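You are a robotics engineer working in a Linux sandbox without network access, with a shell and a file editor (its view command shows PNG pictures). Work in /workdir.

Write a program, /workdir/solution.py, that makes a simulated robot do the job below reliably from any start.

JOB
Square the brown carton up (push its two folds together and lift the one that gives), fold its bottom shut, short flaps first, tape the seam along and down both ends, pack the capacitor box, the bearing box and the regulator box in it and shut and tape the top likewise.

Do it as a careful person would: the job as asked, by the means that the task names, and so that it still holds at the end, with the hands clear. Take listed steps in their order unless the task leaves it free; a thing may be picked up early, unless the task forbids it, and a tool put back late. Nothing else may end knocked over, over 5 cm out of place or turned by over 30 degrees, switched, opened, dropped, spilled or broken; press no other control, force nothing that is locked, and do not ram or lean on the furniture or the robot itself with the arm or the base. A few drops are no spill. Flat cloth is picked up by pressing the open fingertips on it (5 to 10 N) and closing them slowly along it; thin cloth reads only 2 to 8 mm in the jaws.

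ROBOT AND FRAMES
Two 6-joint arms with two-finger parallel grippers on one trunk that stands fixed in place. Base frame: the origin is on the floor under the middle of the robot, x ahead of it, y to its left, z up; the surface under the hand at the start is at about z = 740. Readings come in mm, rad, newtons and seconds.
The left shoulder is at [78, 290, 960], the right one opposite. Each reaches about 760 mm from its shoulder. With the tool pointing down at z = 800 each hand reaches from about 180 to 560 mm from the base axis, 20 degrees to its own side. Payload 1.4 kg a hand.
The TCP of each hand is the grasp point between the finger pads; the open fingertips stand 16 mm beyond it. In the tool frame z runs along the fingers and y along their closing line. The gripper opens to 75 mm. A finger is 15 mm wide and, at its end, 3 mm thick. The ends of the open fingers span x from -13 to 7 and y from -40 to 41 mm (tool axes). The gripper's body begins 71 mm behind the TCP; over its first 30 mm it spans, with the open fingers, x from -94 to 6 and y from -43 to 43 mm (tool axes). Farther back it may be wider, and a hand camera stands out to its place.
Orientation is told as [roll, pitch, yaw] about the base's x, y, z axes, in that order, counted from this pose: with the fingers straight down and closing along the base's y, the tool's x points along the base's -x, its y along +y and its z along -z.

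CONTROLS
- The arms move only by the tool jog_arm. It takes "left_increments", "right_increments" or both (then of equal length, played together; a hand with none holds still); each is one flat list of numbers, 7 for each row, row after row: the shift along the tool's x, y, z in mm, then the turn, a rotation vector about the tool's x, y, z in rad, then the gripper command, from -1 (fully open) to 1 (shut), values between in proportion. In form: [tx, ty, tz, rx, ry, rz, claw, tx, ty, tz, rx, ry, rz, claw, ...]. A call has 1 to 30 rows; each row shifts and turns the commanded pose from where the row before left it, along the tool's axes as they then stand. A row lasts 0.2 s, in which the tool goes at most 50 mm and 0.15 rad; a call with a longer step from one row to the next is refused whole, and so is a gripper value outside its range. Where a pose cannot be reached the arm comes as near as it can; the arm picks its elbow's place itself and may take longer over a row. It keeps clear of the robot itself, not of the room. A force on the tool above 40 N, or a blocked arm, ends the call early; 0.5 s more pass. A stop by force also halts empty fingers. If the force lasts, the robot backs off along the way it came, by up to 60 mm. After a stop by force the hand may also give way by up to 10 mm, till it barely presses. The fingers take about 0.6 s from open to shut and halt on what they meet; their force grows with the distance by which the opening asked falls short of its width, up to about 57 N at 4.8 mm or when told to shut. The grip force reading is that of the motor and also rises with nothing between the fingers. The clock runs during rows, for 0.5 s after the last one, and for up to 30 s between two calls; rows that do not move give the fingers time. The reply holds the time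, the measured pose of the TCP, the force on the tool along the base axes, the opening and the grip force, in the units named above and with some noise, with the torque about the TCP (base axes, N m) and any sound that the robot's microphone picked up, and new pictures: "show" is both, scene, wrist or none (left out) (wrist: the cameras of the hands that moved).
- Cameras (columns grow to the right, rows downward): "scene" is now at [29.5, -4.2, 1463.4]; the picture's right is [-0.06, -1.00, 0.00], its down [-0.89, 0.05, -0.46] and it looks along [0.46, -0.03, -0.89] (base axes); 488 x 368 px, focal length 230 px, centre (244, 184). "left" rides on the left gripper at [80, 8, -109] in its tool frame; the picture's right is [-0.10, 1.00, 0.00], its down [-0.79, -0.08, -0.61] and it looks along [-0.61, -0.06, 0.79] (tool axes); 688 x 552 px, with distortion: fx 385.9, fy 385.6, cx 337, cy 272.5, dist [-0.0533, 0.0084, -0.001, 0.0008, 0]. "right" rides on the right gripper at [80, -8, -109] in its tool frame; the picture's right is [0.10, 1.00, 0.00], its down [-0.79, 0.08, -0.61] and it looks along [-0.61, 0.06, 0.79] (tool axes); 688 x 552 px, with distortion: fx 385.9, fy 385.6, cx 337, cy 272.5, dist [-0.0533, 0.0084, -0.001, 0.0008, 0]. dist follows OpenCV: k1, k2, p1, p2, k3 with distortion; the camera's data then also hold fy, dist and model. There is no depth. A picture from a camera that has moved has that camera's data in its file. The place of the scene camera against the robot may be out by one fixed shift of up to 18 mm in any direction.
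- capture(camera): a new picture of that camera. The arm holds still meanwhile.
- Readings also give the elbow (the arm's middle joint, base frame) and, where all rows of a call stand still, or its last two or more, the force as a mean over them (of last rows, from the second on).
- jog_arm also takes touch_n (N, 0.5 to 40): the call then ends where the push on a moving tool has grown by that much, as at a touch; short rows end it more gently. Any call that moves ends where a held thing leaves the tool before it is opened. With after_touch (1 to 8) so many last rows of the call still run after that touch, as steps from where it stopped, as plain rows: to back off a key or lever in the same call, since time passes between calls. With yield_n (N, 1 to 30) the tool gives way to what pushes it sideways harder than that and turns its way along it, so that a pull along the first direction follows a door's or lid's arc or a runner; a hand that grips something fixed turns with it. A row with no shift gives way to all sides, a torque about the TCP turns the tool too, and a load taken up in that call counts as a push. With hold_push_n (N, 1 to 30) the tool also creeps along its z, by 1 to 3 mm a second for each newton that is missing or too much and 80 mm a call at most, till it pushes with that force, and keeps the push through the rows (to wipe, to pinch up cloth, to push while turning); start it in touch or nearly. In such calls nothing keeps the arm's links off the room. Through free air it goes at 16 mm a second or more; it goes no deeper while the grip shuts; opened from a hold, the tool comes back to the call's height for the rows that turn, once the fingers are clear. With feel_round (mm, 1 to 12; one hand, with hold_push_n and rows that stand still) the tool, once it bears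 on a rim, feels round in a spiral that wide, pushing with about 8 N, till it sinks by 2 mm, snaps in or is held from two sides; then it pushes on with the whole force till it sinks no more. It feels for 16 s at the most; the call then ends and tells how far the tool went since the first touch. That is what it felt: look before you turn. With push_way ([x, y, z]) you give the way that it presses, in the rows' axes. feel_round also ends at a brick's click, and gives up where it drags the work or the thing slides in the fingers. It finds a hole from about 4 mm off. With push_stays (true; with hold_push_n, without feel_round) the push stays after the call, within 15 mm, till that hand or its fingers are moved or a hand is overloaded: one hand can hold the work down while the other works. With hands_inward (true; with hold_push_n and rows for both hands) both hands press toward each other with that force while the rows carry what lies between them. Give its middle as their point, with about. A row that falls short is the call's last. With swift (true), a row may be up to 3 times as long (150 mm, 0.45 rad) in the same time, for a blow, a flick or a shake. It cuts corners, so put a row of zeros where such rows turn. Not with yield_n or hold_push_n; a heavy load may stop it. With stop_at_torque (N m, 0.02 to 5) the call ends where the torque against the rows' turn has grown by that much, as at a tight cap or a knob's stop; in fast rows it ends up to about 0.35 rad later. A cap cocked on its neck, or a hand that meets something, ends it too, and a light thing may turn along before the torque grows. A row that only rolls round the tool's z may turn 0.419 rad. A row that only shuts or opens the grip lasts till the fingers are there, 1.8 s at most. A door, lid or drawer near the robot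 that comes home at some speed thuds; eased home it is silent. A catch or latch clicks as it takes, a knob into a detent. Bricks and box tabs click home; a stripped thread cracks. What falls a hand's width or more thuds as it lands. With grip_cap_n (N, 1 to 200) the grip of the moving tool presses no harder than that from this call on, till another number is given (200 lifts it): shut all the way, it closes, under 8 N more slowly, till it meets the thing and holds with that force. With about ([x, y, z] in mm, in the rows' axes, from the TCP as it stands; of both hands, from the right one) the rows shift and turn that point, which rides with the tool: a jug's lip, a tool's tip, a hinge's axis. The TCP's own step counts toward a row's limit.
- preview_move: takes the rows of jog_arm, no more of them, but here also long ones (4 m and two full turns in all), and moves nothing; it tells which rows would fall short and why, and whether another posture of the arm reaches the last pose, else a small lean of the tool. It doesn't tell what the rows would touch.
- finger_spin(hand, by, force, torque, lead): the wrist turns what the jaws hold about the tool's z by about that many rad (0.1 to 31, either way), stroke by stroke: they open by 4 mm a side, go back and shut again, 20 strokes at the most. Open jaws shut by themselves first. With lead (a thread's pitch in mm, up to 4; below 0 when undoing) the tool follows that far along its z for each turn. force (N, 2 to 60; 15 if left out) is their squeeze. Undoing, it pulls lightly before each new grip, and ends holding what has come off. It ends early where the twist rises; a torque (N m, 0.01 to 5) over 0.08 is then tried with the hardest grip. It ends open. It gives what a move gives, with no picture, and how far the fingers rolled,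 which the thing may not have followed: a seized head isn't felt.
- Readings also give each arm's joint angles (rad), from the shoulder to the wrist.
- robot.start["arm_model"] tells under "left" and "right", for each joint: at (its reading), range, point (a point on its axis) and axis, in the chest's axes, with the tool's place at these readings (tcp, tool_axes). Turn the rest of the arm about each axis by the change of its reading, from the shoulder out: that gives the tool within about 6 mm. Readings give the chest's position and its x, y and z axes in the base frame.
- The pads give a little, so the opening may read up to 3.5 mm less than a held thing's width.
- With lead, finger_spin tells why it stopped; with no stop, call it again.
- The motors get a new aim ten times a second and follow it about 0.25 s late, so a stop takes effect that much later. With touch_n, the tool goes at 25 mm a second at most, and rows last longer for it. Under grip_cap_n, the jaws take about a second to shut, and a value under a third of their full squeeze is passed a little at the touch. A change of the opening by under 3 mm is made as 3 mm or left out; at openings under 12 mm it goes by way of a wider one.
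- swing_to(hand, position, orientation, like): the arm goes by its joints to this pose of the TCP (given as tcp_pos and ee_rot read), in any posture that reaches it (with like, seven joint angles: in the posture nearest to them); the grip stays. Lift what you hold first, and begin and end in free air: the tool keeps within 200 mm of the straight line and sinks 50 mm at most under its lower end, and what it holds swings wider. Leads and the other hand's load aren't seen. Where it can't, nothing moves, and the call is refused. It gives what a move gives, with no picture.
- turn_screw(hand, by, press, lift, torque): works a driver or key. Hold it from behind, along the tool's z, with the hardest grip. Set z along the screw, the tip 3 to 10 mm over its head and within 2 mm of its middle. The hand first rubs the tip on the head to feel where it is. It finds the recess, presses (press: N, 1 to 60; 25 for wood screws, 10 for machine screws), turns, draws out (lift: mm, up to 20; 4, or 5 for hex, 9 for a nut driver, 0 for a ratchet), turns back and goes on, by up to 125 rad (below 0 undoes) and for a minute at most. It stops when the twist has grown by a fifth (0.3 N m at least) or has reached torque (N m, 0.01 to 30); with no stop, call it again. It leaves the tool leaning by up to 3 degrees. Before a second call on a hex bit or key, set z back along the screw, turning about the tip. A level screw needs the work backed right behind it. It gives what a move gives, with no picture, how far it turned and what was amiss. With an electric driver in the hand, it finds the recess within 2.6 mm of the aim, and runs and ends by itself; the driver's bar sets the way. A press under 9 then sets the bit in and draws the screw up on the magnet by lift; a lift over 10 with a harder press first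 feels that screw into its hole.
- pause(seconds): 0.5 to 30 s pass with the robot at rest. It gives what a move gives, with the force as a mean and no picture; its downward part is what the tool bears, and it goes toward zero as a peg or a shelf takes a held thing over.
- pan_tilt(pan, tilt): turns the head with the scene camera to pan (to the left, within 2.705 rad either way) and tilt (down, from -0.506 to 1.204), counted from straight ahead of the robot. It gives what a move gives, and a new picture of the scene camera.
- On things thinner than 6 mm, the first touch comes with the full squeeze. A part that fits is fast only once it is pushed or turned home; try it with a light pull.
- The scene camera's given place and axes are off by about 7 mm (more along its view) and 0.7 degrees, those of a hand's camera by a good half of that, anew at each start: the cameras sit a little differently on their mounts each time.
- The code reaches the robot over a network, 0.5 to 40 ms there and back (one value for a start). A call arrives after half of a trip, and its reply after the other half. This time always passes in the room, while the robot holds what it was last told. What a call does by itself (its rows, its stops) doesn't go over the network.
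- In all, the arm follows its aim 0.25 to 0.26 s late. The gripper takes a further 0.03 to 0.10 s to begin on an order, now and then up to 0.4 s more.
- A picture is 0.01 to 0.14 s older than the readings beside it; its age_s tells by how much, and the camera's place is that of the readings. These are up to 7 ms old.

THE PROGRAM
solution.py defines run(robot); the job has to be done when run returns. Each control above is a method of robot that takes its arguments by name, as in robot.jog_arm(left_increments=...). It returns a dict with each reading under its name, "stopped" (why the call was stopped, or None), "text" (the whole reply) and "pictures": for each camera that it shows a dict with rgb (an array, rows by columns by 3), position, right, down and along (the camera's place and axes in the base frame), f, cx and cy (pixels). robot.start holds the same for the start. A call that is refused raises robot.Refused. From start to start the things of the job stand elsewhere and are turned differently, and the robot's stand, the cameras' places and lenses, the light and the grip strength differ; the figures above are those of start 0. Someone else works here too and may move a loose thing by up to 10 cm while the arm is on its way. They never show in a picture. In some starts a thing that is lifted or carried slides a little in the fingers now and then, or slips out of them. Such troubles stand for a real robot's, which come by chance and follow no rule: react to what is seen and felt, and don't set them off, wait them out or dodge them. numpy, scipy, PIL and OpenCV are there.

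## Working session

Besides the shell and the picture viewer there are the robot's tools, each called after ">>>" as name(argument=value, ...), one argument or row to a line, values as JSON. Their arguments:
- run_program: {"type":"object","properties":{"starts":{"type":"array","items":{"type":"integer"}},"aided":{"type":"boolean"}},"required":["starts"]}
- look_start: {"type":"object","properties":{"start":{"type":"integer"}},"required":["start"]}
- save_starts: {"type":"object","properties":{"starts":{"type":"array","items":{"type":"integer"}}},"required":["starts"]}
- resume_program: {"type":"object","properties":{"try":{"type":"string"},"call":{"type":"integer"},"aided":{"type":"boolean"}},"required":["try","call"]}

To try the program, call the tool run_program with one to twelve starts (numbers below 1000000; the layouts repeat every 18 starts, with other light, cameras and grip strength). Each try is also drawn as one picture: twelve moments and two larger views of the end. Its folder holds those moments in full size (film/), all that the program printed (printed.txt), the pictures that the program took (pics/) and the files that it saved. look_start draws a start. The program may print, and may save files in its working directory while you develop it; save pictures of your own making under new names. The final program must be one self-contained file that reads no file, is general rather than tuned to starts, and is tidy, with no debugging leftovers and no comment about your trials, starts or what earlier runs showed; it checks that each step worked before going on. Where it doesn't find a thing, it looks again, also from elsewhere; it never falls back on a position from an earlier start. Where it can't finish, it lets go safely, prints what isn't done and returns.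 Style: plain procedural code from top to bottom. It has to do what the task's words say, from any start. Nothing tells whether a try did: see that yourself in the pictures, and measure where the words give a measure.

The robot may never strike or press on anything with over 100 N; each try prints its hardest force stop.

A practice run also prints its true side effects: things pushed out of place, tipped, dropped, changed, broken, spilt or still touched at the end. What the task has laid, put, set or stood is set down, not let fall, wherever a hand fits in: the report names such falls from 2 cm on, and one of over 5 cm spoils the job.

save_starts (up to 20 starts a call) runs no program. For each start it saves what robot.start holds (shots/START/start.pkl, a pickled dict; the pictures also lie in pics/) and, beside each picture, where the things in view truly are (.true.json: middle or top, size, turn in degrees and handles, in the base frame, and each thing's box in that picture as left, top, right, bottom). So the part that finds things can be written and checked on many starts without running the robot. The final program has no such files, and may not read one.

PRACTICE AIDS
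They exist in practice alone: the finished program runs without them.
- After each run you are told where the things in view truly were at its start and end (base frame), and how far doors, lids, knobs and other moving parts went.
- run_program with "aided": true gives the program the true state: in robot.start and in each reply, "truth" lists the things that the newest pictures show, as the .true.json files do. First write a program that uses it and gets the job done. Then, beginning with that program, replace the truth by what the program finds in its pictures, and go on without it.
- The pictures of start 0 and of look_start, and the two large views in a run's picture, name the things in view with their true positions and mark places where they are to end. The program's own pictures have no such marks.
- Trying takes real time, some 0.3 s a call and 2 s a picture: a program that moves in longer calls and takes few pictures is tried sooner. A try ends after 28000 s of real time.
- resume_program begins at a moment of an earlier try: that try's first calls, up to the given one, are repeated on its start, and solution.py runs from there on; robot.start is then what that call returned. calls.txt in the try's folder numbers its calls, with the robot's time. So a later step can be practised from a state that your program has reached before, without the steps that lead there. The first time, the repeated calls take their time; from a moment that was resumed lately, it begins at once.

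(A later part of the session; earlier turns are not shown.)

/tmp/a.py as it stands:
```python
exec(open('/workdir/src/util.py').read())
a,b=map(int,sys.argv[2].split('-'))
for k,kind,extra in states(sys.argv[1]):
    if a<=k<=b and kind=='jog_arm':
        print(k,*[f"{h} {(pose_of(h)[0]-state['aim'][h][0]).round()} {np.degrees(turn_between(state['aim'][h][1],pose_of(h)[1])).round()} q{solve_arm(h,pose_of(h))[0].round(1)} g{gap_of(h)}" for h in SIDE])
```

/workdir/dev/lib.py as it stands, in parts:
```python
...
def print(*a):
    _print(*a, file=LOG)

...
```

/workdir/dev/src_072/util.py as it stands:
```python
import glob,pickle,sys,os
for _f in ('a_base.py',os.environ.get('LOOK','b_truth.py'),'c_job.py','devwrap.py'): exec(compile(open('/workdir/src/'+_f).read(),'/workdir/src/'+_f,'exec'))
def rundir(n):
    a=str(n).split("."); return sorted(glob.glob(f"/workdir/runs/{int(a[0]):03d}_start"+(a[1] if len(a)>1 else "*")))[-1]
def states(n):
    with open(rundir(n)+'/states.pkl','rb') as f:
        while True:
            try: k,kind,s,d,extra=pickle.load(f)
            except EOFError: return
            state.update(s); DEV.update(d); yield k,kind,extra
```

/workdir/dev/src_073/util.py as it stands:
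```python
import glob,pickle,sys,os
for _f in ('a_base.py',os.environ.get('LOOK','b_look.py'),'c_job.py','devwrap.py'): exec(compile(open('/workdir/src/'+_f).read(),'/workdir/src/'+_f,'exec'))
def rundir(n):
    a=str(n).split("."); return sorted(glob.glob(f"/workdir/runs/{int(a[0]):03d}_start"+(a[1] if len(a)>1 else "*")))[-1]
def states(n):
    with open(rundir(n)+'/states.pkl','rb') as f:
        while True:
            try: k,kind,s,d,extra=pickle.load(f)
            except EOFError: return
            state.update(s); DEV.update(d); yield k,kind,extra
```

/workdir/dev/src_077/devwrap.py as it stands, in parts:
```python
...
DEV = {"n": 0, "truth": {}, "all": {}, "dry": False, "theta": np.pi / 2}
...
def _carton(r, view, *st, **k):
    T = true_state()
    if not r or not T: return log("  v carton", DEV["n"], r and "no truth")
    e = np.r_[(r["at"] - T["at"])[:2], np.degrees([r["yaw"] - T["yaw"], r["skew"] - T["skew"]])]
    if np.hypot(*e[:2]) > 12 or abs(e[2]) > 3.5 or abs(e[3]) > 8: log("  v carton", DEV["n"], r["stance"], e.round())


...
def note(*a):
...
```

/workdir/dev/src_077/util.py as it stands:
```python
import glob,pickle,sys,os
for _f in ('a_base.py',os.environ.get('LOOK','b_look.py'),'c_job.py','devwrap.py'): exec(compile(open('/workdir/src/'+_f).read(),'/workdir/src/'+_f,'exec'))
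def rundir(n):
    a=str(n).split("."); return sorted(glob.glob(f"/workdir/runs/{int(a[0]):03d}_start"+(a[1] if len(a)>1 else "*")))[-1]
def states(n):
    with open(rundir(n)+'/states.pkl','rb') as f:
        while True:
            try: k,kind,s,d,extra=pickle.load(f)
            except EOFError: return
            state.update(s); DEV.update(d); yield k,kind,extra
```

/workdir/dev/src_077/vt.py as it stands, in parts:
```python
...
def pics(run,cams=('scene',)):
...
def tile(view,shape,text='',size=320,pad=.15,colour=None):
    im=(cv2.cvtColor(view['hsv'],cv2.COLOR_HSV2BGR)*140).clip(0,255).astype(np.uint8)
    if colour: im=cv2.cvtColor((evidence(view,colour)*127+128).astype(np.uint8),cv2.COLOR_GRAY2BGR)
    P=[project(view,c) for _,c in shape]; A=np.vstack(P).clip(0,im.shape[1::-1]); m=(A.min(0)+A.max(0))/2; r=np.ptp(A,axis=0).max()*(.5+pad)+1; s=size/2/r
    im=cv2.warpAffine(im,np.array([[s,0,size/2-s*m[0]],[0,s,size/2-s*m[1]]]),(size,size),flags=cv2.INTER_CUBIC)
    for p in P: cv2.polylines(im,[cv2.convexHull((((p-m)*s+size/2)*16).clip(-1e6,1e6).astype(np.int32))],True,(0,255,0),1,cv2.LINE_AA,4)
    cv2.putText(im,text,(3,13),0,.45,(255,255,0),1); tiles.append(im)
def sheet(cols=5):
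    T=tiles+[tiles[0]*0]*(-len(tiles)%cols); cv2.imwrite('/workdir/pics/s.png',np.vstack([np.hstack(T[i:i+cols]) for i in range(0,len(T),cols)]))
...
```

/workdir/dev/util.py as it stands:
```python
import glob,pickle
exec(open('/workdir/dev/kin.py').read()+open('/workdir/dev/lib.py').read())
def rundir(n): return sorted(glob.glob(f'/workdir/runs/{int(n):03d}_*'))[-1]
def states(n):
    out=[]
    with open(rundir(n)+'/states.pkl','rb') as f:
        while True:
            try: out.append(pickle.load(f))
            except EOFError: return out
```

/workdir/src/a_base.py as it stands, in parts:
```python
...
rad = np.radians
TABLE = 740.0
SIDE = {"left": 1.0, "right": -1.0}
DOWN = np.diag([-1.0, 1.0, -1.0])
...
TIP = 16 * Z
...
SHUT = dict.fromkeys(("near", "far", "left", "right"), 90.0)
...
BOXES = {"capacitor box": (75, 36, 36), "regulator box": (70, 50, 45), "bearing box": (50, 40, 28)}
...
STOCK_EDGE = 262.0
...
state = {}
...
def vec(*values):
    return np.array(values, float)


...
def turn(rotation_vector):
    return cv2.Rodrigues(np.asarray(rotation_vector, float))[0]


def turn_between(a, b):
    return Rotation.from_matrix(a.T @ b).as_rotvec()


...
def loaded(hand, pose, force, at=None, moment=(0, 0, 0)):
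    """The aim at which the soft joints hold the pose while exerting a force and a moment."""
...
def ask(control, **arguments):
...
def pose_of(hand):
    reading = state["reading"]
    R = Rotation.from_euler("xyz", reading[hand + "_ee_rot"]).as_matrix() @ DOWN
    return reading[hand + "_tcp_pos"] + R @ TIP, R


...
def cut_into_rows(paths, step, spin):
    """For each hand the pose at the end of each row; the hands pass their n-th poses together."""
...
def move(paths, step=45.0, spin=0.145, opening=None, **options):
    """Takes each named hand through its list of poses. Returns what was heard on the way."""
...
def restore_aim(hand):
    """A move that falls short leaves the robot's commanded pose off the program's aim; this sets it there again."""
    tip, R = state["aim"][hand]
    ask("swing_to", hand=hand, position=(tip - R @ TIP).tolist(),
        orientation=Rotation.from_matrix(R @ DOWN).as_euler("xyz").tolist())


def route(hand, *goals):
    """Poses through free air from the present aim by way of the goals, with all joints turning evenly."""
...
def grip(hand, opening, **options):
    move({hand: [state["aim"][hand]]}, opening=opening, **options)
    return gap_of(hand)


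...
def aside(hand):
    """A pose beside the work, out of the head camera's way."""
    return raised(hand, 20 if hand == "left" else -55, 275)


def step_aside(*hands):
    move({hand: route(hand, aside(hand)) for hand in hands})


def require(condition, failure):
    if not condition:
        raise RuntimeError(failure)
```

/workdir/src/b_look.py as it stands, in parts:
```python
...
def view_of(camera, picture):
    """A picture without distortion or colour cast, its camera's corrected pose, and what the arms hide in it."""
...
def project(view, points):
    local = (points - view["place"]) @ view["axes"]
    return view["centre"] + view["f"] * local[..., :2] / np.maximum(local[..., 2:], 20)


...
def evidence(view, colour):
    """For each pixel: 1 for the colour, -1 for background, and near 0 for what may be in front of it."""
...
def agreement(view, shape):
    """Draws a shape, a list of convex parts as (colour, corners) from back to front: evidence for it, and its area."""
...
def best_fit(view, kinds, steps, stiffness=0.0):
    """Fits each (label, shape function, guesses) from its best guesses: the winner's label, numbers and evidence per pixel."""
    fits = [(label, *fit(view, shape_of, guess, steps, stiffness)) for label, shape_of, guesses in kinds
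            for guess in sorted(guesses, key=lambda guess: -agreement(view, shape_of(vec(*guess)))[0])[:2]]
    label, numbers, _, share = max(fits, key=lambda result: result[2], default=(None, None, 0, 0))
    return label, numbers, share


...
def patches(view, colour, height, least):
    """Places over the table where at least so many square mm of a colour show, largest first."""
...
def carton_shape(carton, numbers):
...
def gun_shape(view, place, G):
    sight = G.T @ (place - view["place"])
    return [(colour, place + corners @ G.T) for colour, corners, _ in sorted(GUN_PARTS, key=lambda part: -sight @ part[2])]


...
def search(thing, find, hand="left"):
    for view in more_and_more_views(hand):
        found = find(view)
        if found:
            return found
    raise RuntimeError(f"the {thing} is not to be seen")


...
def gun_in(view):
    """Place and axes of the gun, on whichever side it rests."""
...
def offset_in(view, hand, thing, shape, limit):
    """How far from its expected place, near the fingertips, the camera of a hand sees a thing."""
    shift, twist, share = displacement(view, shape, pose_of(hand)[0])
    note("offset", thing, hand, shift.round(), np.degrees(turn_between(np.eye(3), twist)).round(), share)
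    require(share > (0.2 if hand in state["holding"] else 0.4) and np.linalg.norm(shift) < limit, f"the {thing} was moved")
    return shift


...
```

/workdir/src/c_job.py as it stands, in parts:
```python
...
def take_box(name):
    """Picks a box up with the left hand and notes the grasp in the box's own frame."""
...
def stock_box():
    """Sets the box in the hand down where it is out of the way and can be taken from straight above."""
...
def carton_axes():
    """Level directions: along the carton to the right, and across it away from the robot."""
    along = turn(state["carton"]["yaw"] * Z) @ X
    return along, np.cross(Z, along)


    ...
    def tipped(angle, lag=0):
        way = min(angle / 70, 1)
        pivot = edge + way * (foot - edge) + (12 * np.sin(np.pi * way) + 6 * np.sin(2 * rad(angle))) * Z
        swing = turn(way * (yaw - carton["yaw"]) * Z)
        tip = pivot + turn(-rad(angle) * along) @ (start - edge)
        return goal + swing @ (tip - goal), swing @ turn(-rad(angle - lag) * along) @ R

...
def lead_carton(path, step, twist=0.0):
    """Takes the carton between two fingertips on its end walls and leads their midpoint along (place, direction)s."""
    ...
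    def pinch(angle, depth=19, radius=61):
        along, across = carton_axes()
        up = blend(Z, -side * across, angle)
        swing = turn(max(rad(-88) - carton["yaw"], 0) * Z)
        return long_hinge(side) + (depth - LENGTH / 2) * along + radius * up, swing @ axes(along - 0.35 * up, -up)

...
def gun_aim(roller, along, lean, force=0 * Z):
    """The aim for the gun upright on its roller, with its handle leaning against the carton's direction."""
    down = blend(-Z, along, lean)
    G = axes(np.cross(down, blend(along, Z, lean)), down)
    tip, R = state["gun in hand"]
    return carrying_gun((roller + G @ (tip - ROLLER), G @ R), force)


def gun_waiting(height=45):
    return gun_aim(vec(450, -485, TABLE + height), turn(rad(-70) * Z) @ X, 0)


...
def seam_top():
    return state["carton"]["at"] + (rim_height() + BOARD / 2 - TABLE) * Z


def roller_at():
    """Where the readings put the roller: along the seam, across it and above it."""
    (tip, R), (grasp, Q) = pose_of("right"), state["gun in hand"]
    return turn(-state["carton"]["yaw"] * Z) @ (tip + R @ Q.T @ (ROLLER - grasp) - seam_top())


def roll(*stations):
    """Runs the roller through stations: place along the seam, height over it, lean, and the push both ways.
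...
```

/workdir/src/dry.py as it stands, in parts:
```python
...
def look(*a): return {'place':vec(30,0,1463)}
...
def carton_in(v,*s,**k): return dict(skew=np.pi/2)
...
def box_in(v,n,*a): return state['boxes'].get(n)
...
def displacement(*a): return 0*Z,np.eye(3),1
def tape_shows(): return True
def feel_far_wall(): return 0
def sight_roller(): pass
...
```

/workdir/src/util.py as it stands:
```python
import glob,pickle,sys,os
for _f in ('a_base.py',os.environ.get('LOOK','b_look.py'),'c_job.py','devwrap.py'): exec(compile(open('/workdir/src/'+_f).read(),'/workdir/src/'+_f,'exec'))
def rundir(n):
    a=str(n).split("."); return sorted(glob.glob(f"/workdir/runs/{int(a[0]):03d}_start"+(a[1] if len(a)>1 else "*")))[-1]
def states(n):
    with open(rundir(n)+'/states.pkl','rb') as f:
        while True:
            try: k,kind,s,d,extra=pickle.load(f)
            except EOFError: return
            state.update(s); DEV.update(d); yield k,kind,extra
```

```bash
cd /workdir/src; ../l 085.54 | awk '$1>=243 && $1<=270 || $1=="v"' | cut -c1-150; cat > /tmp/g.py <<'E'
exec(open('/workdir/src/vt.py').read())
def vis(run,ks,what):
    for k,c,p in pics(run,('scene','left','right')):
        if k in ks:
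            v=view_of(c,p)
            if what=='carton':
                for st in ('lying','upright'):
                    r=carton_in(v,st); C=dict(state['carton'],**r); s=carton_shape(C,(*r['at'][:2],r['yaw'],r['skew'])); tile(v,s,f"{k} {st} {agreement(v,s)} {np.degrees(r['skew']):.0f}")
            if what=='gun':
                s=gun_shape(v,*gun_in(v)); tile(v,s,f"{k} {agreement(v,s)}",pad=.6); tile(v,s,'',pad=.6,colour='red')
            if what=='box':
                for n in BOXES: print(k,n,box_in(v,n),DEV['all'][n]['centre'])
vis('85.54',(268,),'carton'); vis('85.58',(278,),'gun'); vis('85.51',(34,48),'box'); sheet(4)
E
python3 /tmp/g.py; ../l 085.58 | awk '$1>=261 && $1<=280' | cut -c1-150
```

```text
 v carton 78 inverted [6 -2 4 -5]
 v carton 79 inverted [6 -1 4 -5]
 v carton 108 inverted [9 -4 4 -3]
 v carton 111 inverted [9 -9 3 -7]
 v carton 188 inverted [12 -0 -0 -4]
 243 == slide the carton back after the bottom t=375 real=442 | w=87 bb=90 bf=90 bl=95 br=90 [408 -261 866] yaw -55
 v carton 246 inverted [9 -0 -0 -9]
 250 == lay the carton on its side t=390 real=453 | w=87 bl=95 [428 -72 866] yaw -87
 v carton 253 upright [5 -2 4 -4]
 256 turned | w=87 [435 -75 819] yaw -82
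 257 == stand the carton upright t=405 real=468 | w=87 [436 -75 819] yaw -82
 v carton 258 lying [10 -7 1 3]
 264 tipped | w=87 tf=7 [350 -6 794] yaw -75
 v carton 268 lying [56 6 2 -1]
 268 !! the carton does not stand | w=87 [348 -6 792] yaw -75
 v carton 280 lying [57 6 2 -1]
 v carton 294 lying [57 6 2 -1]
  v carton 268 lying [56.  6.  2. -1.]
  v gun 278 f370 [-33. 116.  17.   9.] [0.1 1.  0. ] [579.0, -512.0, 769.0] 103.0 0
34 capacitor box (array([529.4, 269.2, 740. ]), np.float64(0.02361070766049056), (75, 36, 36)) [532.0, 264.0, 758.0]
34 regulator box (array([308.5, 284. , 740. ]), np.float64(3.0973108462924555), (70, 50, 45)) [311.0, 282.0, 762.0]
34 bearing box (array([305.1, 380.8, 740. ]), np.float64(2.960786112397162), (50, 40, 28)) [309.0, 379.0, 754.0]
48 capacitor box (array([529. , 267.4, 740. ]), np.float64(0.05642447872143124), (75, 36, 36)) [532.0, 264.0, 758.0]
48 regulator box (array([309.5, 283.7, 740. ]), np.float64(3.0758189029911254), (70, 50, 45)) [311.0, 282.0, 762.0]
48 bearing box (array([305.3, 381.2, 740. ]), np.float64(2.9746996602095526), (50, 40, 28)) [309.0, 379.0, 754.0]
 261 tape [32 30 32 30 29 30 32 28 28 30 38 29 26] [428 -256]
 261 == lay the tape gun down after the bottom t=390 real=447 | w=87 bb=90 bf=90 bl=95 br=98 [428 -256 866] yaw -48
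 262 !! what was held slipped out of the fingers | w=87 bb=90 bf=90 bl=95 br=98 [433 -250 866] yaw -47
```

View /workdir/pics/s.png

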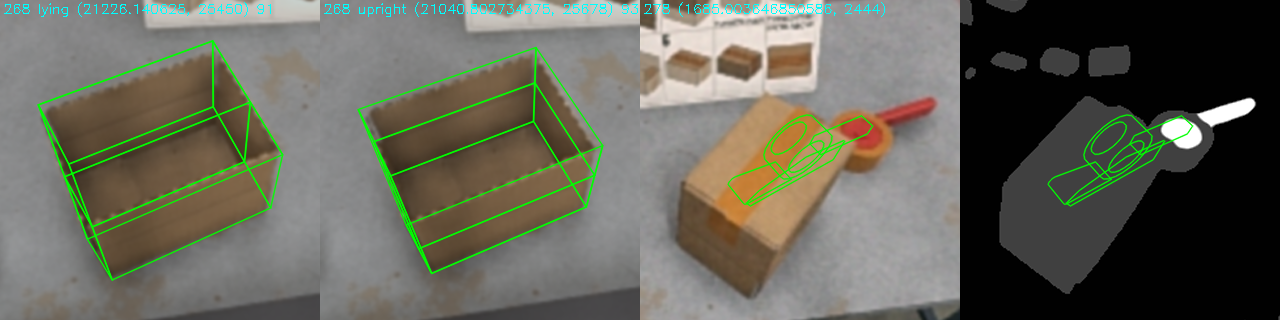

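```bash
cd /workdir/src; python3 /tmp/a.py 85.57 612-620 | sed 's/left.*right/right/'; sed -n 612,619p ../runs/085_start57/calls.txt; grep -h "!!" ../runs/0[78]*/log.txt | sed 's/|.*//; s/^ *[0-9]* //' | sort | uniq -c | sort -rn; grep -B3 "slipped" ../runs/0[78]*/log.txt | grep "==" | cut -c1-90
```

```text
612 right [  98.  -73. -165.] [-13.  13. -85.] q[-0.8  0.6  1.6  1.   1.6 -1.3] g70.1
614 right [  7. -10. -73.] [ 1. -0.  0.] q[-0.8  0.7  1.6  0.7  1.6 -1.3] g70.1
615 right [ 1. -1.  4.] [ 0. -0. -0.] q[-0.8  0.7  1.7  0.7  1.6 -1.3] g21.8
616 right [ 66. -18.   3.] [ 8. -3. 37.] q[-0.7  0.9  1.3  0.8  1.6 -0.6] g21.8
617 right [-17.   3.   4.] [-0.  3. -0.] q[-0.7  0.9  1.3  0.8  1.6 -0.6] g70.2
618 right [-17.   1.   8.] [-0.  5. -1.] q[-0.7  0.9  1.3  0.8  1.6 -0.6] g70.2
619 right [-0. -2.  4.] [-0.  2. -0.] q[-0.7  0.9  1.3  0.8  1.6 -0.6] g75.0
620 right [-1.  2. 74.] [-1.  3. -0.] q[-0.7  0.9  1.1  1.1  1.6 -0.6] g75.0
612 906.2 s jog_arm
613 906.2 s capture
614 908.1 s jog_arm
615 909.0 s jog_arm
616 911.9 s jog_arm
617 913.5 s jog_arm
618 914.2 s jog_arm
619 916.0 s jog_arm
     22 !! the carton was moved 
     20 !! the tape gun was moved 
     18 !! the tape does not run from end to end 
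     10 !! the tape gun is not to be seen 
      8 !! what was held slipped out of the fingers 
      8 !! a move was stopped (out of reach) 
      6 !! the roller caught on the carton's edge 
      3 !! the tape gun's handle was missed 
      3 !! the tape gun does not come to its place 
      3 !! the fingers came down on the regulator box 
      3 !! the capacitor box was missed 
      3 !! a short flap does not stay folded 
      3 !! a move fell short 
      2 !! the tape did not take 
      2 !! the right short flap did not fold 
      2 !! the left hand cannot reach [528.  14. 812.] 
      2 !! the left hand cannot reach [ 490.   85. 1017.] 
      2 !! the carton did not turn over
      2 !! the bearing box was missed 
      2 !! a box is still in the way 
      1 !! the regulator box was moved 
      1 !! the regulator box was missed 
      1 !! the near end wall was missed 
      1 !! the long flap was missed 
      1 !! the left short flap did not fold 
      1 !! the left hand cannot reach [528.  13. 812.] 
      1 !! the left hand cannot reach [ 568. -130.  897.] 
      1 !! the left hand cannot reach [ 382. -277. 1035.] 
      1 !! the carton does not stand 
      1 !! the carton did not turn over 
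      1 !! the carton did not open 
      1 !! the carton did not come along 
../runs/075_start38/log.txt-  491 == take the tape gun for the top t=738 real=780 | w=87 t
../runs/075_start40/log.txt-  277 == pack the capacitor box t=459 real=471 | w=87  [362. -
../runs/078_start44/log.txt-  13 == clear the work place t=14 real=12 | w=2  [ 522. -267. 
../runs/085_start58/log.txt-  261 == lay the tape gun down after the bottom t=390 real=447
```

```bash
cd /workdir/src; ./sub a_base.py <<'E'
        stopped, short = reply["stopped"]
...
        require(not stopped or
===>
        stopped, short = reply["stopped"], "out of reach" in reply["text"]
        done = int(re.search(r"row (\d+)", stopped or reply["text"])[1]) if stopped or short else 30
        for hand in rows:
            state["aim"][hand] = pose_of(hand) if stopped else rows[hand][:done][-1]
        state["astray"].update(SIDE if stopped or short else ())
        require(not short or "short by 0.0 mm" in reply["text"], "a move fell short")
        require(not stopped or
=====
        done = int(re.search(r"row (\d+)", stopped)[1]) - 1 if stopped else 30
        rows = cut_into_rows({hand: poses[done:] for
===>
        rows = cut_into_rows({hand: poses[done - bool(stopped):] for
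=====
    tip, R = state["aim"][hand]
    ask("swing_to", hand=hand, position=(tip - R @ TIP).tolist(),
        orientation=Rotation.from_matrix(R @ DOWN).as_euler("xyz").tolist())
===>
    if hand in state["astray"]:
        tip, R = state["aim"][hand]
        ask("swing_to", hand=hand, position=(tip - R @ TIP).tolist(),
            orientation=Rotation.from_matrix(R @ DOWN).as_euler("xyz").tolist())
        state["astray"].remove(hand)
=====
    move({hand: route(hand, aside(hand)) for hand in hands})
===>
    move({hand: route(hand, aside(hand)) for hand in hands})
    for hand in hands:
        restore_aim(hand)
E
./sub b_look.py <<'E'
    """Place and axes of the gun, on whichever side it rests."""
===>
    """Place and axes of the gun, on whichever side it rests. The tape on the carton does not count."""
    for _, corners in known_carton():
        cv2.fillConvexPoly(evidence(view, "tape"), cv2.convexHull(project(view, corners).astype(np.int32)), -0.1)
=====
def carton_offset(hand):
...
def locate_boxes
===>
def carton_offset(hand):
    return offset_in(look(hand), hand, "carton", known_carton(), 35)


def locate_boxes
=====
# Colour, corners, and a point
===>
def known_carton():
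    carton = state["carton"]
    return carton_shape(carton, (*carton["at"][:2], carton["yaw"], carton["skew"]))


# Colour, corners, and a point
=====
    """How far from its expected place, near the fingertips, the camera of a hand sees a thing."""
===>
    """The shift and the turn about the fingertips by which the camera of a hand sees a thing off its expected place."""
=====
f"the {thing} was moved")
    return shift
===>
f"the {thing} was moved")
    return shift, twist
=====
gun_shape(view, *state["gun"]), 28)
===>
gun_shape(view, *state["gun"]), 28)[0]
=====
def carton_in(view, *stances, **changes):
...
def gun_in
===>
def carton_in(view, **changes):
    """The carton's place, direction and skew."""
    carton, kinds = dict(state["carton"], **changes), []
    for skew in {carton["skew"], max(carton["skew"], rad(70))}:
        middle = np.vstack([corners for _, corners in carton_shape(carton, (0, 0, 0, skew))]).mean(0)
        guesses = [(*(place - turn(yaw * Z) @ middle)[:2], yaw, skew) for place in patches(view, "card", middle[2], 12000)
                   for yaw in carton["yaw"] + rad(np.arange(-45, 46, 15))]
        if "at" in carton:
            guesses.append((*carton["at"][:2], carton["yaw"], skew))
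        kinds.append((None, partial(carton_shape, carton), guesses))
    _, numbers, share = best_fit(view, kinds, (12, 12, 0.08, 0.1), (0, 0, 0, 0.001))
    return dict(at=vec(*numbers[:2], TABLE), yaw=numbers[2], skew=numbers[3]) if share > 0.3 else None


def gun_in
=====
def look_at_carton(*stances):
    state["carton"].update(search("carton", lambda view: carton_in(view, *stances)))
===>
def look_at_carton():
    state["carton"].update(search("carton", carton_in))
E
./sub c_job.py <<'E'
def boxes_in_the_way():
...
# ---------------------------------------------------------------- opening
===>
def boxes_in_the_way(leeway=0):
    locate_boxes()
    return [name for name, (place, _, _) in sorted(state["boxes"].items(), key=lambda item: -item[1][0][1])
            if place[1] < STOCK_EDGE - leeway or np.hypot(place[0] - 60, place[1] - 300) > 470 + leeway]


def clear_work_place():
    for name in boxes_in_the_way():
        take_box(name)
        stock_box()
    step_aside("left")
    require(not boxes_in_the_way(10), "a box is still in the way")


# ---------------------------------------------------------------- opening
=====
    look_at_carton("lying", stance)
    carton, (along, across) = state["carton"], carton_axes()
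    if carton["stance"] == stance:
        return
===>
    look_at_carton()
    carton, (along, across) = state["carton"], carton_axes()
    if carton["stance"] == stance:
        return
=====
    move({"right": [tipped(80, 4), tipped(90, 14)]}, step=12)
===>
    carton.update(stance=stance, at=goal, yaw=yaw)
    move({"right": [tipped(80, 4), tipped(90, 14)]}, step=12)
=====
    look_at_carton("lying", stance)
    require(carton["stance"] == stance, "the carton does not stand")
===>
    look_at_carton()
    if np.linalg.norm(carton["at"] - goal) > 55:
        carton["stance"] = "lying"
    require(carton["stance"] == stance, "the carton does not stand")
=====
    hinge += carton_offset(pusher)
===>
    hinge += carton_offset(pusher)[0]
=====
    carton, side = state["carton"], 1 if name == "far" else -1
===>
    carton, side = state["carton"], 1 if name == "far" else -1
    if carton["flaps"][name]:
        return
=====
    move({"left": [pinch(65), pinch(43)]}, step=12)
...
    carton["flaps"][name] = 43.0
===>
    carton["flaps"][name] = 43.0
    move({"left": [pinch(65), pinch(43)]}, step=12)
    grip("left", 30)
    move({"left": [pinch(43, -40)]})
=====
    It is steered back onto
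===>
    The left hand holds the carton against the push. The roller is steered back onto
=====
        heard += move({"right": [gun_aim(
...
        error = 
===>
        heard += move({"right": [gun_aim(seam_top() + frame @ (state["steering"] + (place, 0, height)), along, lean,
                                         push * along - press * Z) for place, height, lean, push, press in way],
                       "left": [loaded("left", state["hold"], -13 * Z - 0.8 * push * along) for *_, push, _ in way]}, step=10)
        error = 
=====
    spot += carton_offset("left") @ across * across
...
def sight_gun
===>
    shift, twist = carton_offset("left")
    spot += shift - shift @ along * along
    R = turn(turn_between(np.eye(3), twist) @ along * along) @ R
    state["hold"] = spot, R

    # The jaws close as the flaps go down, so that the fingertips need not slide on them.
    for height, force, opening in ((66, 0, 75), (40, 3, 75), (33, 5.5, 66), (22, 8, 58), (0, 13, 50)):
        move({"left": [loaded("left", (spot + height * Z, R), force * (0.1 * along - Z))]}, step=12, opening=opening)
    note("pressed", turn(-carton["yaw"] * Z) @ (pose_of("left")[0] - spot))
    require(abs(vec(across, Z) @ (pose_of("left")[0] - spot)).max() < 13, "the long flaps did not shut")


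def sight_gun
=====
    """Measures how far beside the half-taped seam the roller runs, and moves the carton's place to match."""
===>
    """Measures where the roller is on the half-taped seam, and moves the carton's place to match."""
=====
    beside = vec(
...
def feel_far_wall
===>
    seen = vec(*numbers[3:5] - numbers[:2], 0) @ turn(numbers[2] * Z)
    note("sighted", "roller", seen[:2].round(), roller_at()[:2].round())
    carton["at"] = carton["at"] + np.clip(roller_at() - seen, -20, 20)[:2] @ carton_axes()


def feel_far_wall
=====
    first = roll((135, -58, -10, 0, 0), (120, -58, -10, -3.5, 0))
...
    state["carton"]["flaps"].update(SHUT)
===>
    first = roll((135, -58, -10, 0, 0), (120, -58, -10, -3.5, 0))
    feel_far_wall()
    first += roll((121, -58, -10, -6, 0), (121, -50, -10, -6, 0), (121, -40, -10, -6, 0))
    feel_far_wall()
    heard = roll((121, -30, -9, -6, 0), (121, -20, -7, -6, 0), (121, -18, -6, -2, 0))

    # The roller climbs in small steps till it slips in over the corner, and then dabs its way over the flaps' ends.
    for height in range(-12, 31, 6):
        heard += roll((117 - height / 3, height, -4, -1.8, 0))
        if roller_at()[0] < 100:
            break
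    require(roller_at()[0] < 100, "a long flap stands up")
    require("rip" in first + heard, "the tape did not take")
    level = roller_at()[2]
    for place in (99, 86):
        heard += roll((place, level + 2, -3, 0, 0), (place, level - 3, -3, 0, 6))
    level = roller_at()[2]
    heard += roll((70, level, -1, -1, 7))
    require(roller_at()[0] < 95, "the roller caught on the carton's edge")
    heard += roll((50, level, 0, -1, 8), (35, level, 0, -1, 10))
    state["carton"]["flaps"].update(SHUT)
=====
    move({"left": [hold, loaded("left", hold, -13 * Z - 2 * along)]}, step=15)
===>
    move({"left": [hold, loaded("left", hold, -13 * Z)]}, step=15)
    state["hold"] = hold
=====
        heard += roll((place, level, lean, pull, 5))
...
        if roller_at()[2] < level - 8:
===>
        heard += roll((place, level, lean, pull, 7))
    sight_roller()
    level = roller_at()[2]
    for place in np.linspace(roller_at()[0], -102, 4)[1:]:
        heard += roll((place, level, 54, 0, 8))
    level = roller_at()[2]
    for place in np.arange(-108, -150, -8):
        heard += roll((place, level, 54, 0, 5))
        if roller_at()[2] < level - 8:
=====
    for depth, push in ((29, 3), (35, 5), (46, 5)):
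        heard += roll((roller_at()[0] + 2, level - depth, 60, push, 0))
    roll((roller_at()[0] + 2, level - 58, 60, 5, 0))
===>
    for depth, push in ((29, 3), (31, 7), (44, 7)):
        heard += roll((roller_at()[0] + 2, level - depth, 60, push, 0))
    roll((roller_at()[0] + 2, level - 58, 60, 7, 0))
=====
def tape_shows():
    """Whether the head camera sees tape all along the seam and down the near end."""
===>
def tape_shown():
    """The share of the seam and of the near end's upper part on which the head camera sees tape."""
=====
    return (tape - card).min() > 0.06
===>
    return np.mean(tape - card > 0.1)
=====
    move({"right": [gun_waiting()]})
===>
    move({"right": [gun_waiting()]})
    restore_aim("right")
=====
require(tape_shows() and
===>
require(tape_shown() == 1 and
=====
    carton.update(floor=True, flaps=dict.fromkeys(SHUT, 0.0))
...
def in_carton
===>
    carton.update(stance="upright", floor=True, flaps=dict.fromkeys(SHUT, 0.0))
    look_at_carton()
    lead_carton([(carton["at"] + reach * carton_axes()[1] + height * Z, carton["yaw"])
                 for reach, height in ((-40, 111), (-40, 190), (-5, 190), (0, 125))], 10, rad(14))
    note("turned")
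    look_at_carton()
    require(tape_shown() < 0.5, "the carton did not turn over")
    carton.update(stance="lying", floor=True, flaps=dict.fromkeys(SHUT, 0.0))


def in_carton
=====

    # Standing on its open flaps, the carton has the outline that it will have upright.
    carton.update(stance="upright", floor=True, flaps=dict.fromkeys(SHUT, 0.0))
    look_at_carton()
===>
    look_at_carton()
=====
+ carton_offset("left") * (1, 1, 0)
===>
+ carton_offset("left")[0] * (1, 1, 0)
=====
        step_aside("left")
    for hand in SIDE:
        restore_aim(hand)
    if "left" in state["holding"]:
        stock_box()
===>
        step_aside("left")
        stock_box()
=====
holding=set())
===>
holding=set(), astray=set())
E
sed -i 's/^def tape_shows(): return True/def tape_shown(): return 1/; s/    if fr.f_code.co_name==.lay_on_side.*//' dry.py; sed -i 's/log("  v carton", DEV\["n"\], r\["stance"\], e.round())/log("  v carton", DEV["n"], e.round())/' devwrap.py; sed -n '/^def lay_on_side/,/^def in_carton/p' c_job.py; ./mk | tail
```

```text
def lay_on_side():
    """Lifts the carton between two fingertips off its middle, so that it swings its opening toward the robot."""
    carton = state["carton"]
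    look_at_carton()
    lead_carton([(carton["at"] + reach * carton_axes()[1] + height * Z, carton["yaw"])
                 for reach, height in ((-40, 111), (-40, 190), (-5, 190), (0, 125))], 10, rad(14))
    note("turned")
    look_at_carton()
    require(tape_shown() < 0.5, "the carton did not turn over")
    carton.update(stance="lying", floor=True, flaps=dict.fromkeys(SHUT, 0.0))


def in_carton(aside, height):
square the carton up/lyi {'table': (-13, 30, 'left')}
stand the carton bottom up/lyi {'pole': (-2, 33, 'right')}
fold the near long flap of the bottom/inv {'pole': (35, 109, 'left')}
tape the bottom/inv {'reach': (1, 171, 'right[ 0.1  0.5  2.9 -1.5  1.4 -0.8]'), 'pole': (-18, 159, 'right'), 'table': (-25, 164, 'right'), 'leaf': (15, 176, 'gun')}
lay the tape gun down after the bottom/inv {'guncarton': (31, 190, 'right')}
stand the carton upright/lyi {'pole': (15, 205, 'right')}
fold the near long flap of the top/upr {'pole': (34, 329, 'left')}
tape the top/upr {'reach': (1, 369, 'right[ 1.5  1.1  2.5 -1.5  2.8 -0.7]'), 'pole': (-18, 367, 'right'), 'table': (-107, 380, 'right'), 'leaf': (-28, 395, 'gun')}
slide the carton back after the top/upr {'leaf': (24, 414, 'right')}
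dry end 422 calls 710 s 
```

```bash
cd /workdir; ls; ls src; wc -l src/*.py solution.py; cat src/mk; cat src/devwrap.py
```

```text
__pycache__
dev
kin0.py
l
pics
runs
s
shots
solution.py
src
start0
tab.py
a_base.py
b_look.py
c_job.py
devwrap.py
dry.py
fl
mk
rel
rl
sub
tr
util.py
vt.py
   319 src/a_base.py
   359 src/b_look.py
   871 src/c_job.py
   189 src/devwrap.py
    80 src/dry.py
    10 src/util.py
    39 src/vt.py
  1739 solution.py
  3606 total
#!/bin/bash
# ./mk [count] [run call] ; LOOK=b_look.py for vision
cd /workdir/src
R=None; n=${2/./_start}; [[ $n == *start* ]] || n="${n}_*"; [ -n "$2" ] && R="('$(basename $(ls -d ../runs/$n | tail -1))',$3)"
(cat a_base.py ${LOOK:-b_look.py} c_job.py devwrap.py $EXTRA; echo "RESUME=$R; COUNT=${1:-99}") > ../solution.py
[ -z "$NODRY" ] && python3 dry.py $V


import sys, pickle, time, os, traceback
np.set_printoptions(precision=1, suppress=True, linewidth=200)
DEV = {"n": 0, "truth": {}, "all": {}, "dry": False, "theta": np.pi / 2}
LOG = open("log.txt", "a", buffering=1) if "/runs/" in os.getcwd() else None


def log(*a):
    print(*a, file=LOG)


def take_truth(r):
    if "truth" in r:
        DEV["truth"] = {t["name"].replace("brown carton ", ""): t for t in r["truth"]}
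        DEV["all"].update(DEV["truth"])


_ask = ask
def ask(control, **kw):
    r = _ask(control, **kw)
    DEV["n"] += 1
    take_truth(r)
    std = ('tcp_pos', 'ee_rot', '_ft_', 'finger_', 'joint angles', 'elbow', 'chest', 'head', 'time', 'joints allow', 'pictures', 'stops so far', 'mean force')
    extra = [l for l in r["text"].split("\n") if not any(s in l.split(':')[0] for s in std) and l != 'heard: rip']
    if extra and control == "jog_arm":
        log("  ##", DEV["n"], extra)
    if not DEV["dry"]:
        for c, p in (r.get("pictures") or {}).items():
            cv2.imwrite(f"c{DEV['n']:04d}_{c}.png", p["rgb"][:, :, ::-1])
        dump(control, {c: {k: v for k, v in p.items() if k != 'rgb'} for c, p in (r.get("pictures") or {}).items()})
    return r


def dump(kind, extra):
    keep = {k: v for k, v in state.items() if k != "robot" and (kind == "step" or k not in ("empty", "view"))}
    with open("states.pkl", "ab") as f:
        pickle.dump((DEV["n"], kind, keep, DEV, extra), f)


def true_walls(theta):
    d = vec(np.cos(theta), 0, np.sin(theta)); n = vec(np.sin(theta), 0, -np.cos(theta))
    return {"front": (-75 * d, X, -Z, 110, 50.3), "back": (75 * d, X, Z, 110, 50.3), "left": (-110 * X, d, -n, 75, 46.8), "right": (110 * X, d, n, 75, 46.8)}


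def true_carton(T=None):
    T = T or DEV["truth"]
    for k in ("left wall", "right wall", "back wall"):
        if k in T:
            DEV["theta"] = rad(T[k]["now"] if k != "back wall" else 180 - T[k]["now"])
    th = DEV["theta"]
    A, B = [], []
    for k, (m, a, n, hl, hh) in true_walls(th).items():
        t = T.get("brown carton" if k == "front" else k + " wall")
        if t:
            A.append(m + 1.75 * n); B.append(t["centre"])
            if "axis" in t:
                A.append(m + 1.75 * n - 100 * Y); B.append(vec(*t["centre"]) + 100 * vec(*t["axis"]))
        for e, s in (("top", 1), ("bottom", -1)):
            t = T.get(f"{k} {e} flap")
            if t:
                p = m + 1.75 * n + s * hh * Y
                A.append(p); B.append(t["pivot"])
                A.append(p + 100 * np.cross(s * Y, -n)); B.append(vec(*t["pivot"]) + 100 * vec(*t["axis"]))
                A.append(p + 38.4 * (s * Y * np.cos(rad(t["now"])) - n * np.sin(rad(t["now"])))); B.append(t["centre"])
    if len(A) < 3:
        return None
    A, B = np.array(A), np.array(B, float)
    R = Rotation.align_vectors(B - B.mean(0), A - A.mean(0))[0].as_matrix()
    return B.mean(0) - R @ A.mean(0), R, th


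def true_state(T=None):
    cc = true_carton(T)
    if cc is None:
        return {}
    c, C, th = cc
    if C[2, 2] > .7:
        c = c + C @ true_walls(th)["front"][0]
    elif C[2, 2] < -.7:
        c = c + C @ true_walls(th)["back"][0]; th = np.pi - th
    elif C[2, 1] > .7:
        th = np.pi - th
    return dict(at=vec(*c[:2], TABLE), yaw=np.arctan2(C[1, 0], C[0, 0]), skew=th)


def true_gun():
    t = DEV["truth"].get("red tape gun")
    if not t or DEV["dry"]:
        return None
    p, R = pose_of("right"); G = R @ GUN_GRASP[1].T
    a, b = unit(G @ vec(93.5, 17, 0)), unit(vec(*t["centre"]) - t["handles"][0])
    return vec(*t["centre"]), turn(np.cross(a, b)) @ G


def wrap(name, after):
    f = globals()[name]
    def g(*a, **k):
        r = f(*a, **k)
        if not DEV["dry"] and DEV["truth"]:
            try: after(r, *a, **k)
            except Exception as e: log("  (log failed)", name, repr(e))
        return r
    globals()[name] = g


def _carton(r, view, *st, **k):
    T = true_state()
    if not r or not T: return log("  v carton", DEV["n"], r and "no truth")
    e = np.r_[(r["at"] - T["at"])[:2], np.degrees([r["yaw"] - T["yaw"], r["skew"] - T["skew"]])]
    if np.hypot(*e[:2]) > 12 or abs(e[2]) > 3.5 or abs(e[3]) > 8: log("  v carton", DEV["n"], e.round())


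def _box(r, view, name, floor=0):
    t = DEV["truth"].get(name)
    if not r: return log("  v", name, DEV["n"], "unseen")
    if t:
        e = np.r_[(r[0] - t["centre"])[:2], np.degrees(wrapped(r[1] - rad(t["yaw"]), np.pi))]
        DEV["was"] = vec(*t["centre"])
        if np.hypot(*e[:2]) > 14 or abs(e[2]) > 9 or tuple(r[2]) != BOXES[name]: log("  v", name, DEV["n"], "f%.0f" % view["f"], e.round(), r[2])


def _gun(r, view):
    t = DEV["truth"].get("red tape gun")
    if not r: return log("  v gun", DEV["n"], "unseen")
    if t:
        e = np.r_[r[0] - t["centre"], np.degrees(wrapped(heading(r[1]) - rad(t["yaw"])))]
        if np.linalg.norm(e[:3]) > 18 or abs(e[3]) > 7: log("  v gun", DEV["n"], "f%.0f" % view["f"], e.round(), r[1][2].round(1), t["centre"], t["yaw"], t.get("tilt"))


wrap("carton_in", _carton); wrap("box_in", _box); wrap("gun_in", _gun)


def note(*a):
    if not DEV["dry"] and a and str(a[0])[:2] in ("F ", "sp") and a[0] != "spread":
        return
    if DEV["dry"]:
        return
    T = DEV["truth"]; cc = true_carton(); more = []
    if cc:
        c, C, th = cc
        brief = a and a[0] in ("roll", "offset", "tape")
        more = ["| w=%.0f" % np.degrees(th), " ".join(sorted("".join(w[0] for w in k.split()[1::-1]) + f"={t['now']:.0f}" for k, t in T.items() if "flap" in k and abs(t['now']) > 1.5 and not (C[2, 1] > .7 and 'bottom' in k and abs(t['now'] - 90) < 3))),
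                c.round(), "yaw %.0f" % np.degrees(np.arctan2(C[1, 0], C[0, 0]))]
        if abs(C[2]).max() < .9995:
            more += ["tilt", np.degrees(np.arcsin(C[2].clip(-1, 1))).round()]
        for k in BOXES:
            if k in T and np.linalg.norm(T[k]["centre"] - c) < 100 and DEV["step"][:4] in ("pack", "fold", "retu") and a and a[0][0] != "F":
                more += [k[:3], (C.T @ (T[k]["centre"] - c)).round(), "%.0f/%.0f" % (np.degrees(wrapped(rad(T[k]["yaw"]) - np.arctan2(C[1, 0], C[0, 0]), np.pi)), T[k].get("tilt", 0))]
        if brief:
            more = [c[:2].round()]
        if a and a[0] in ("roll", "sighted"):
            B = np.array([C[:, 0], np.cross(Z, C[:, 0]), Z]); top = c + 52 * Z; g = true_gun()
            p, R = pose_of("right"); G = R @ state["gun in hand"][1].T
            more += ["roller", (B @ (p + G @ (ROLLER - state["gun in hand"][0]) - top)).round(), "lean %.0f" % np.degrees(np.arctan2(G[:, 0] @ B[0], -G[2, 0]))]
            if g:
                more += ["true", (B @ (g[0] + g[1] @ ROLLER - top)).round()]
    if a and a[0] == "held" and T:
        more = [(T[a[1]]["centre"] - DEV["was"]).round()]
    if a and a[0] == "gun held" and T:
        g = true_gun(); more = [(g[1].T @ (pose_of("right")[0] - g[0]) - GUN_GRASP[0]).round()]
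    log(" ", DEV["n"], *[round(x, 2) if isinstance(x, float) else x for x in a], *more)


def run(robot):
    begin(robot)
    take_truth(robot.start)
    first = 0
    if RESUME:
        with open(f"/workdir/runs/{RESUME[0]}/states.pkl", "rb") as f:
            while True:
                n, kind, s, d, extra = pickle.load(f)
                if kind == "step" and n == RESUME[1]:
                    state.update(s); DEV.update(d, dry=DEV["dry"])
                    first = [st[0] for st in STEPS].index(extra)
                    break
    t0 = time.time()
    try:
        for i in range(first, min(len(STEPS), first + COUNT) + 1):
            name = STEPS[i][0] if i < len(STEPS) else "end"
            DEV["step"] = name
            if not DEV["dry"]:
                dump("step", name)
            note("==", name, "t=%.0f real=%.0f" % (state["reading"]["time"], time.time() - t0))
            if i < min(len(STEPS), first + COUNT):
                attempt(*STEPS[i][1:])
    except Exception:
        log(" < ".join(f"{f.name}:{f.lineno}" for f in traceback.extract_tb(sys.exc_info()[2])[:0:-1]), repr(sys.exc_info()[1]))
        note("failed")
```

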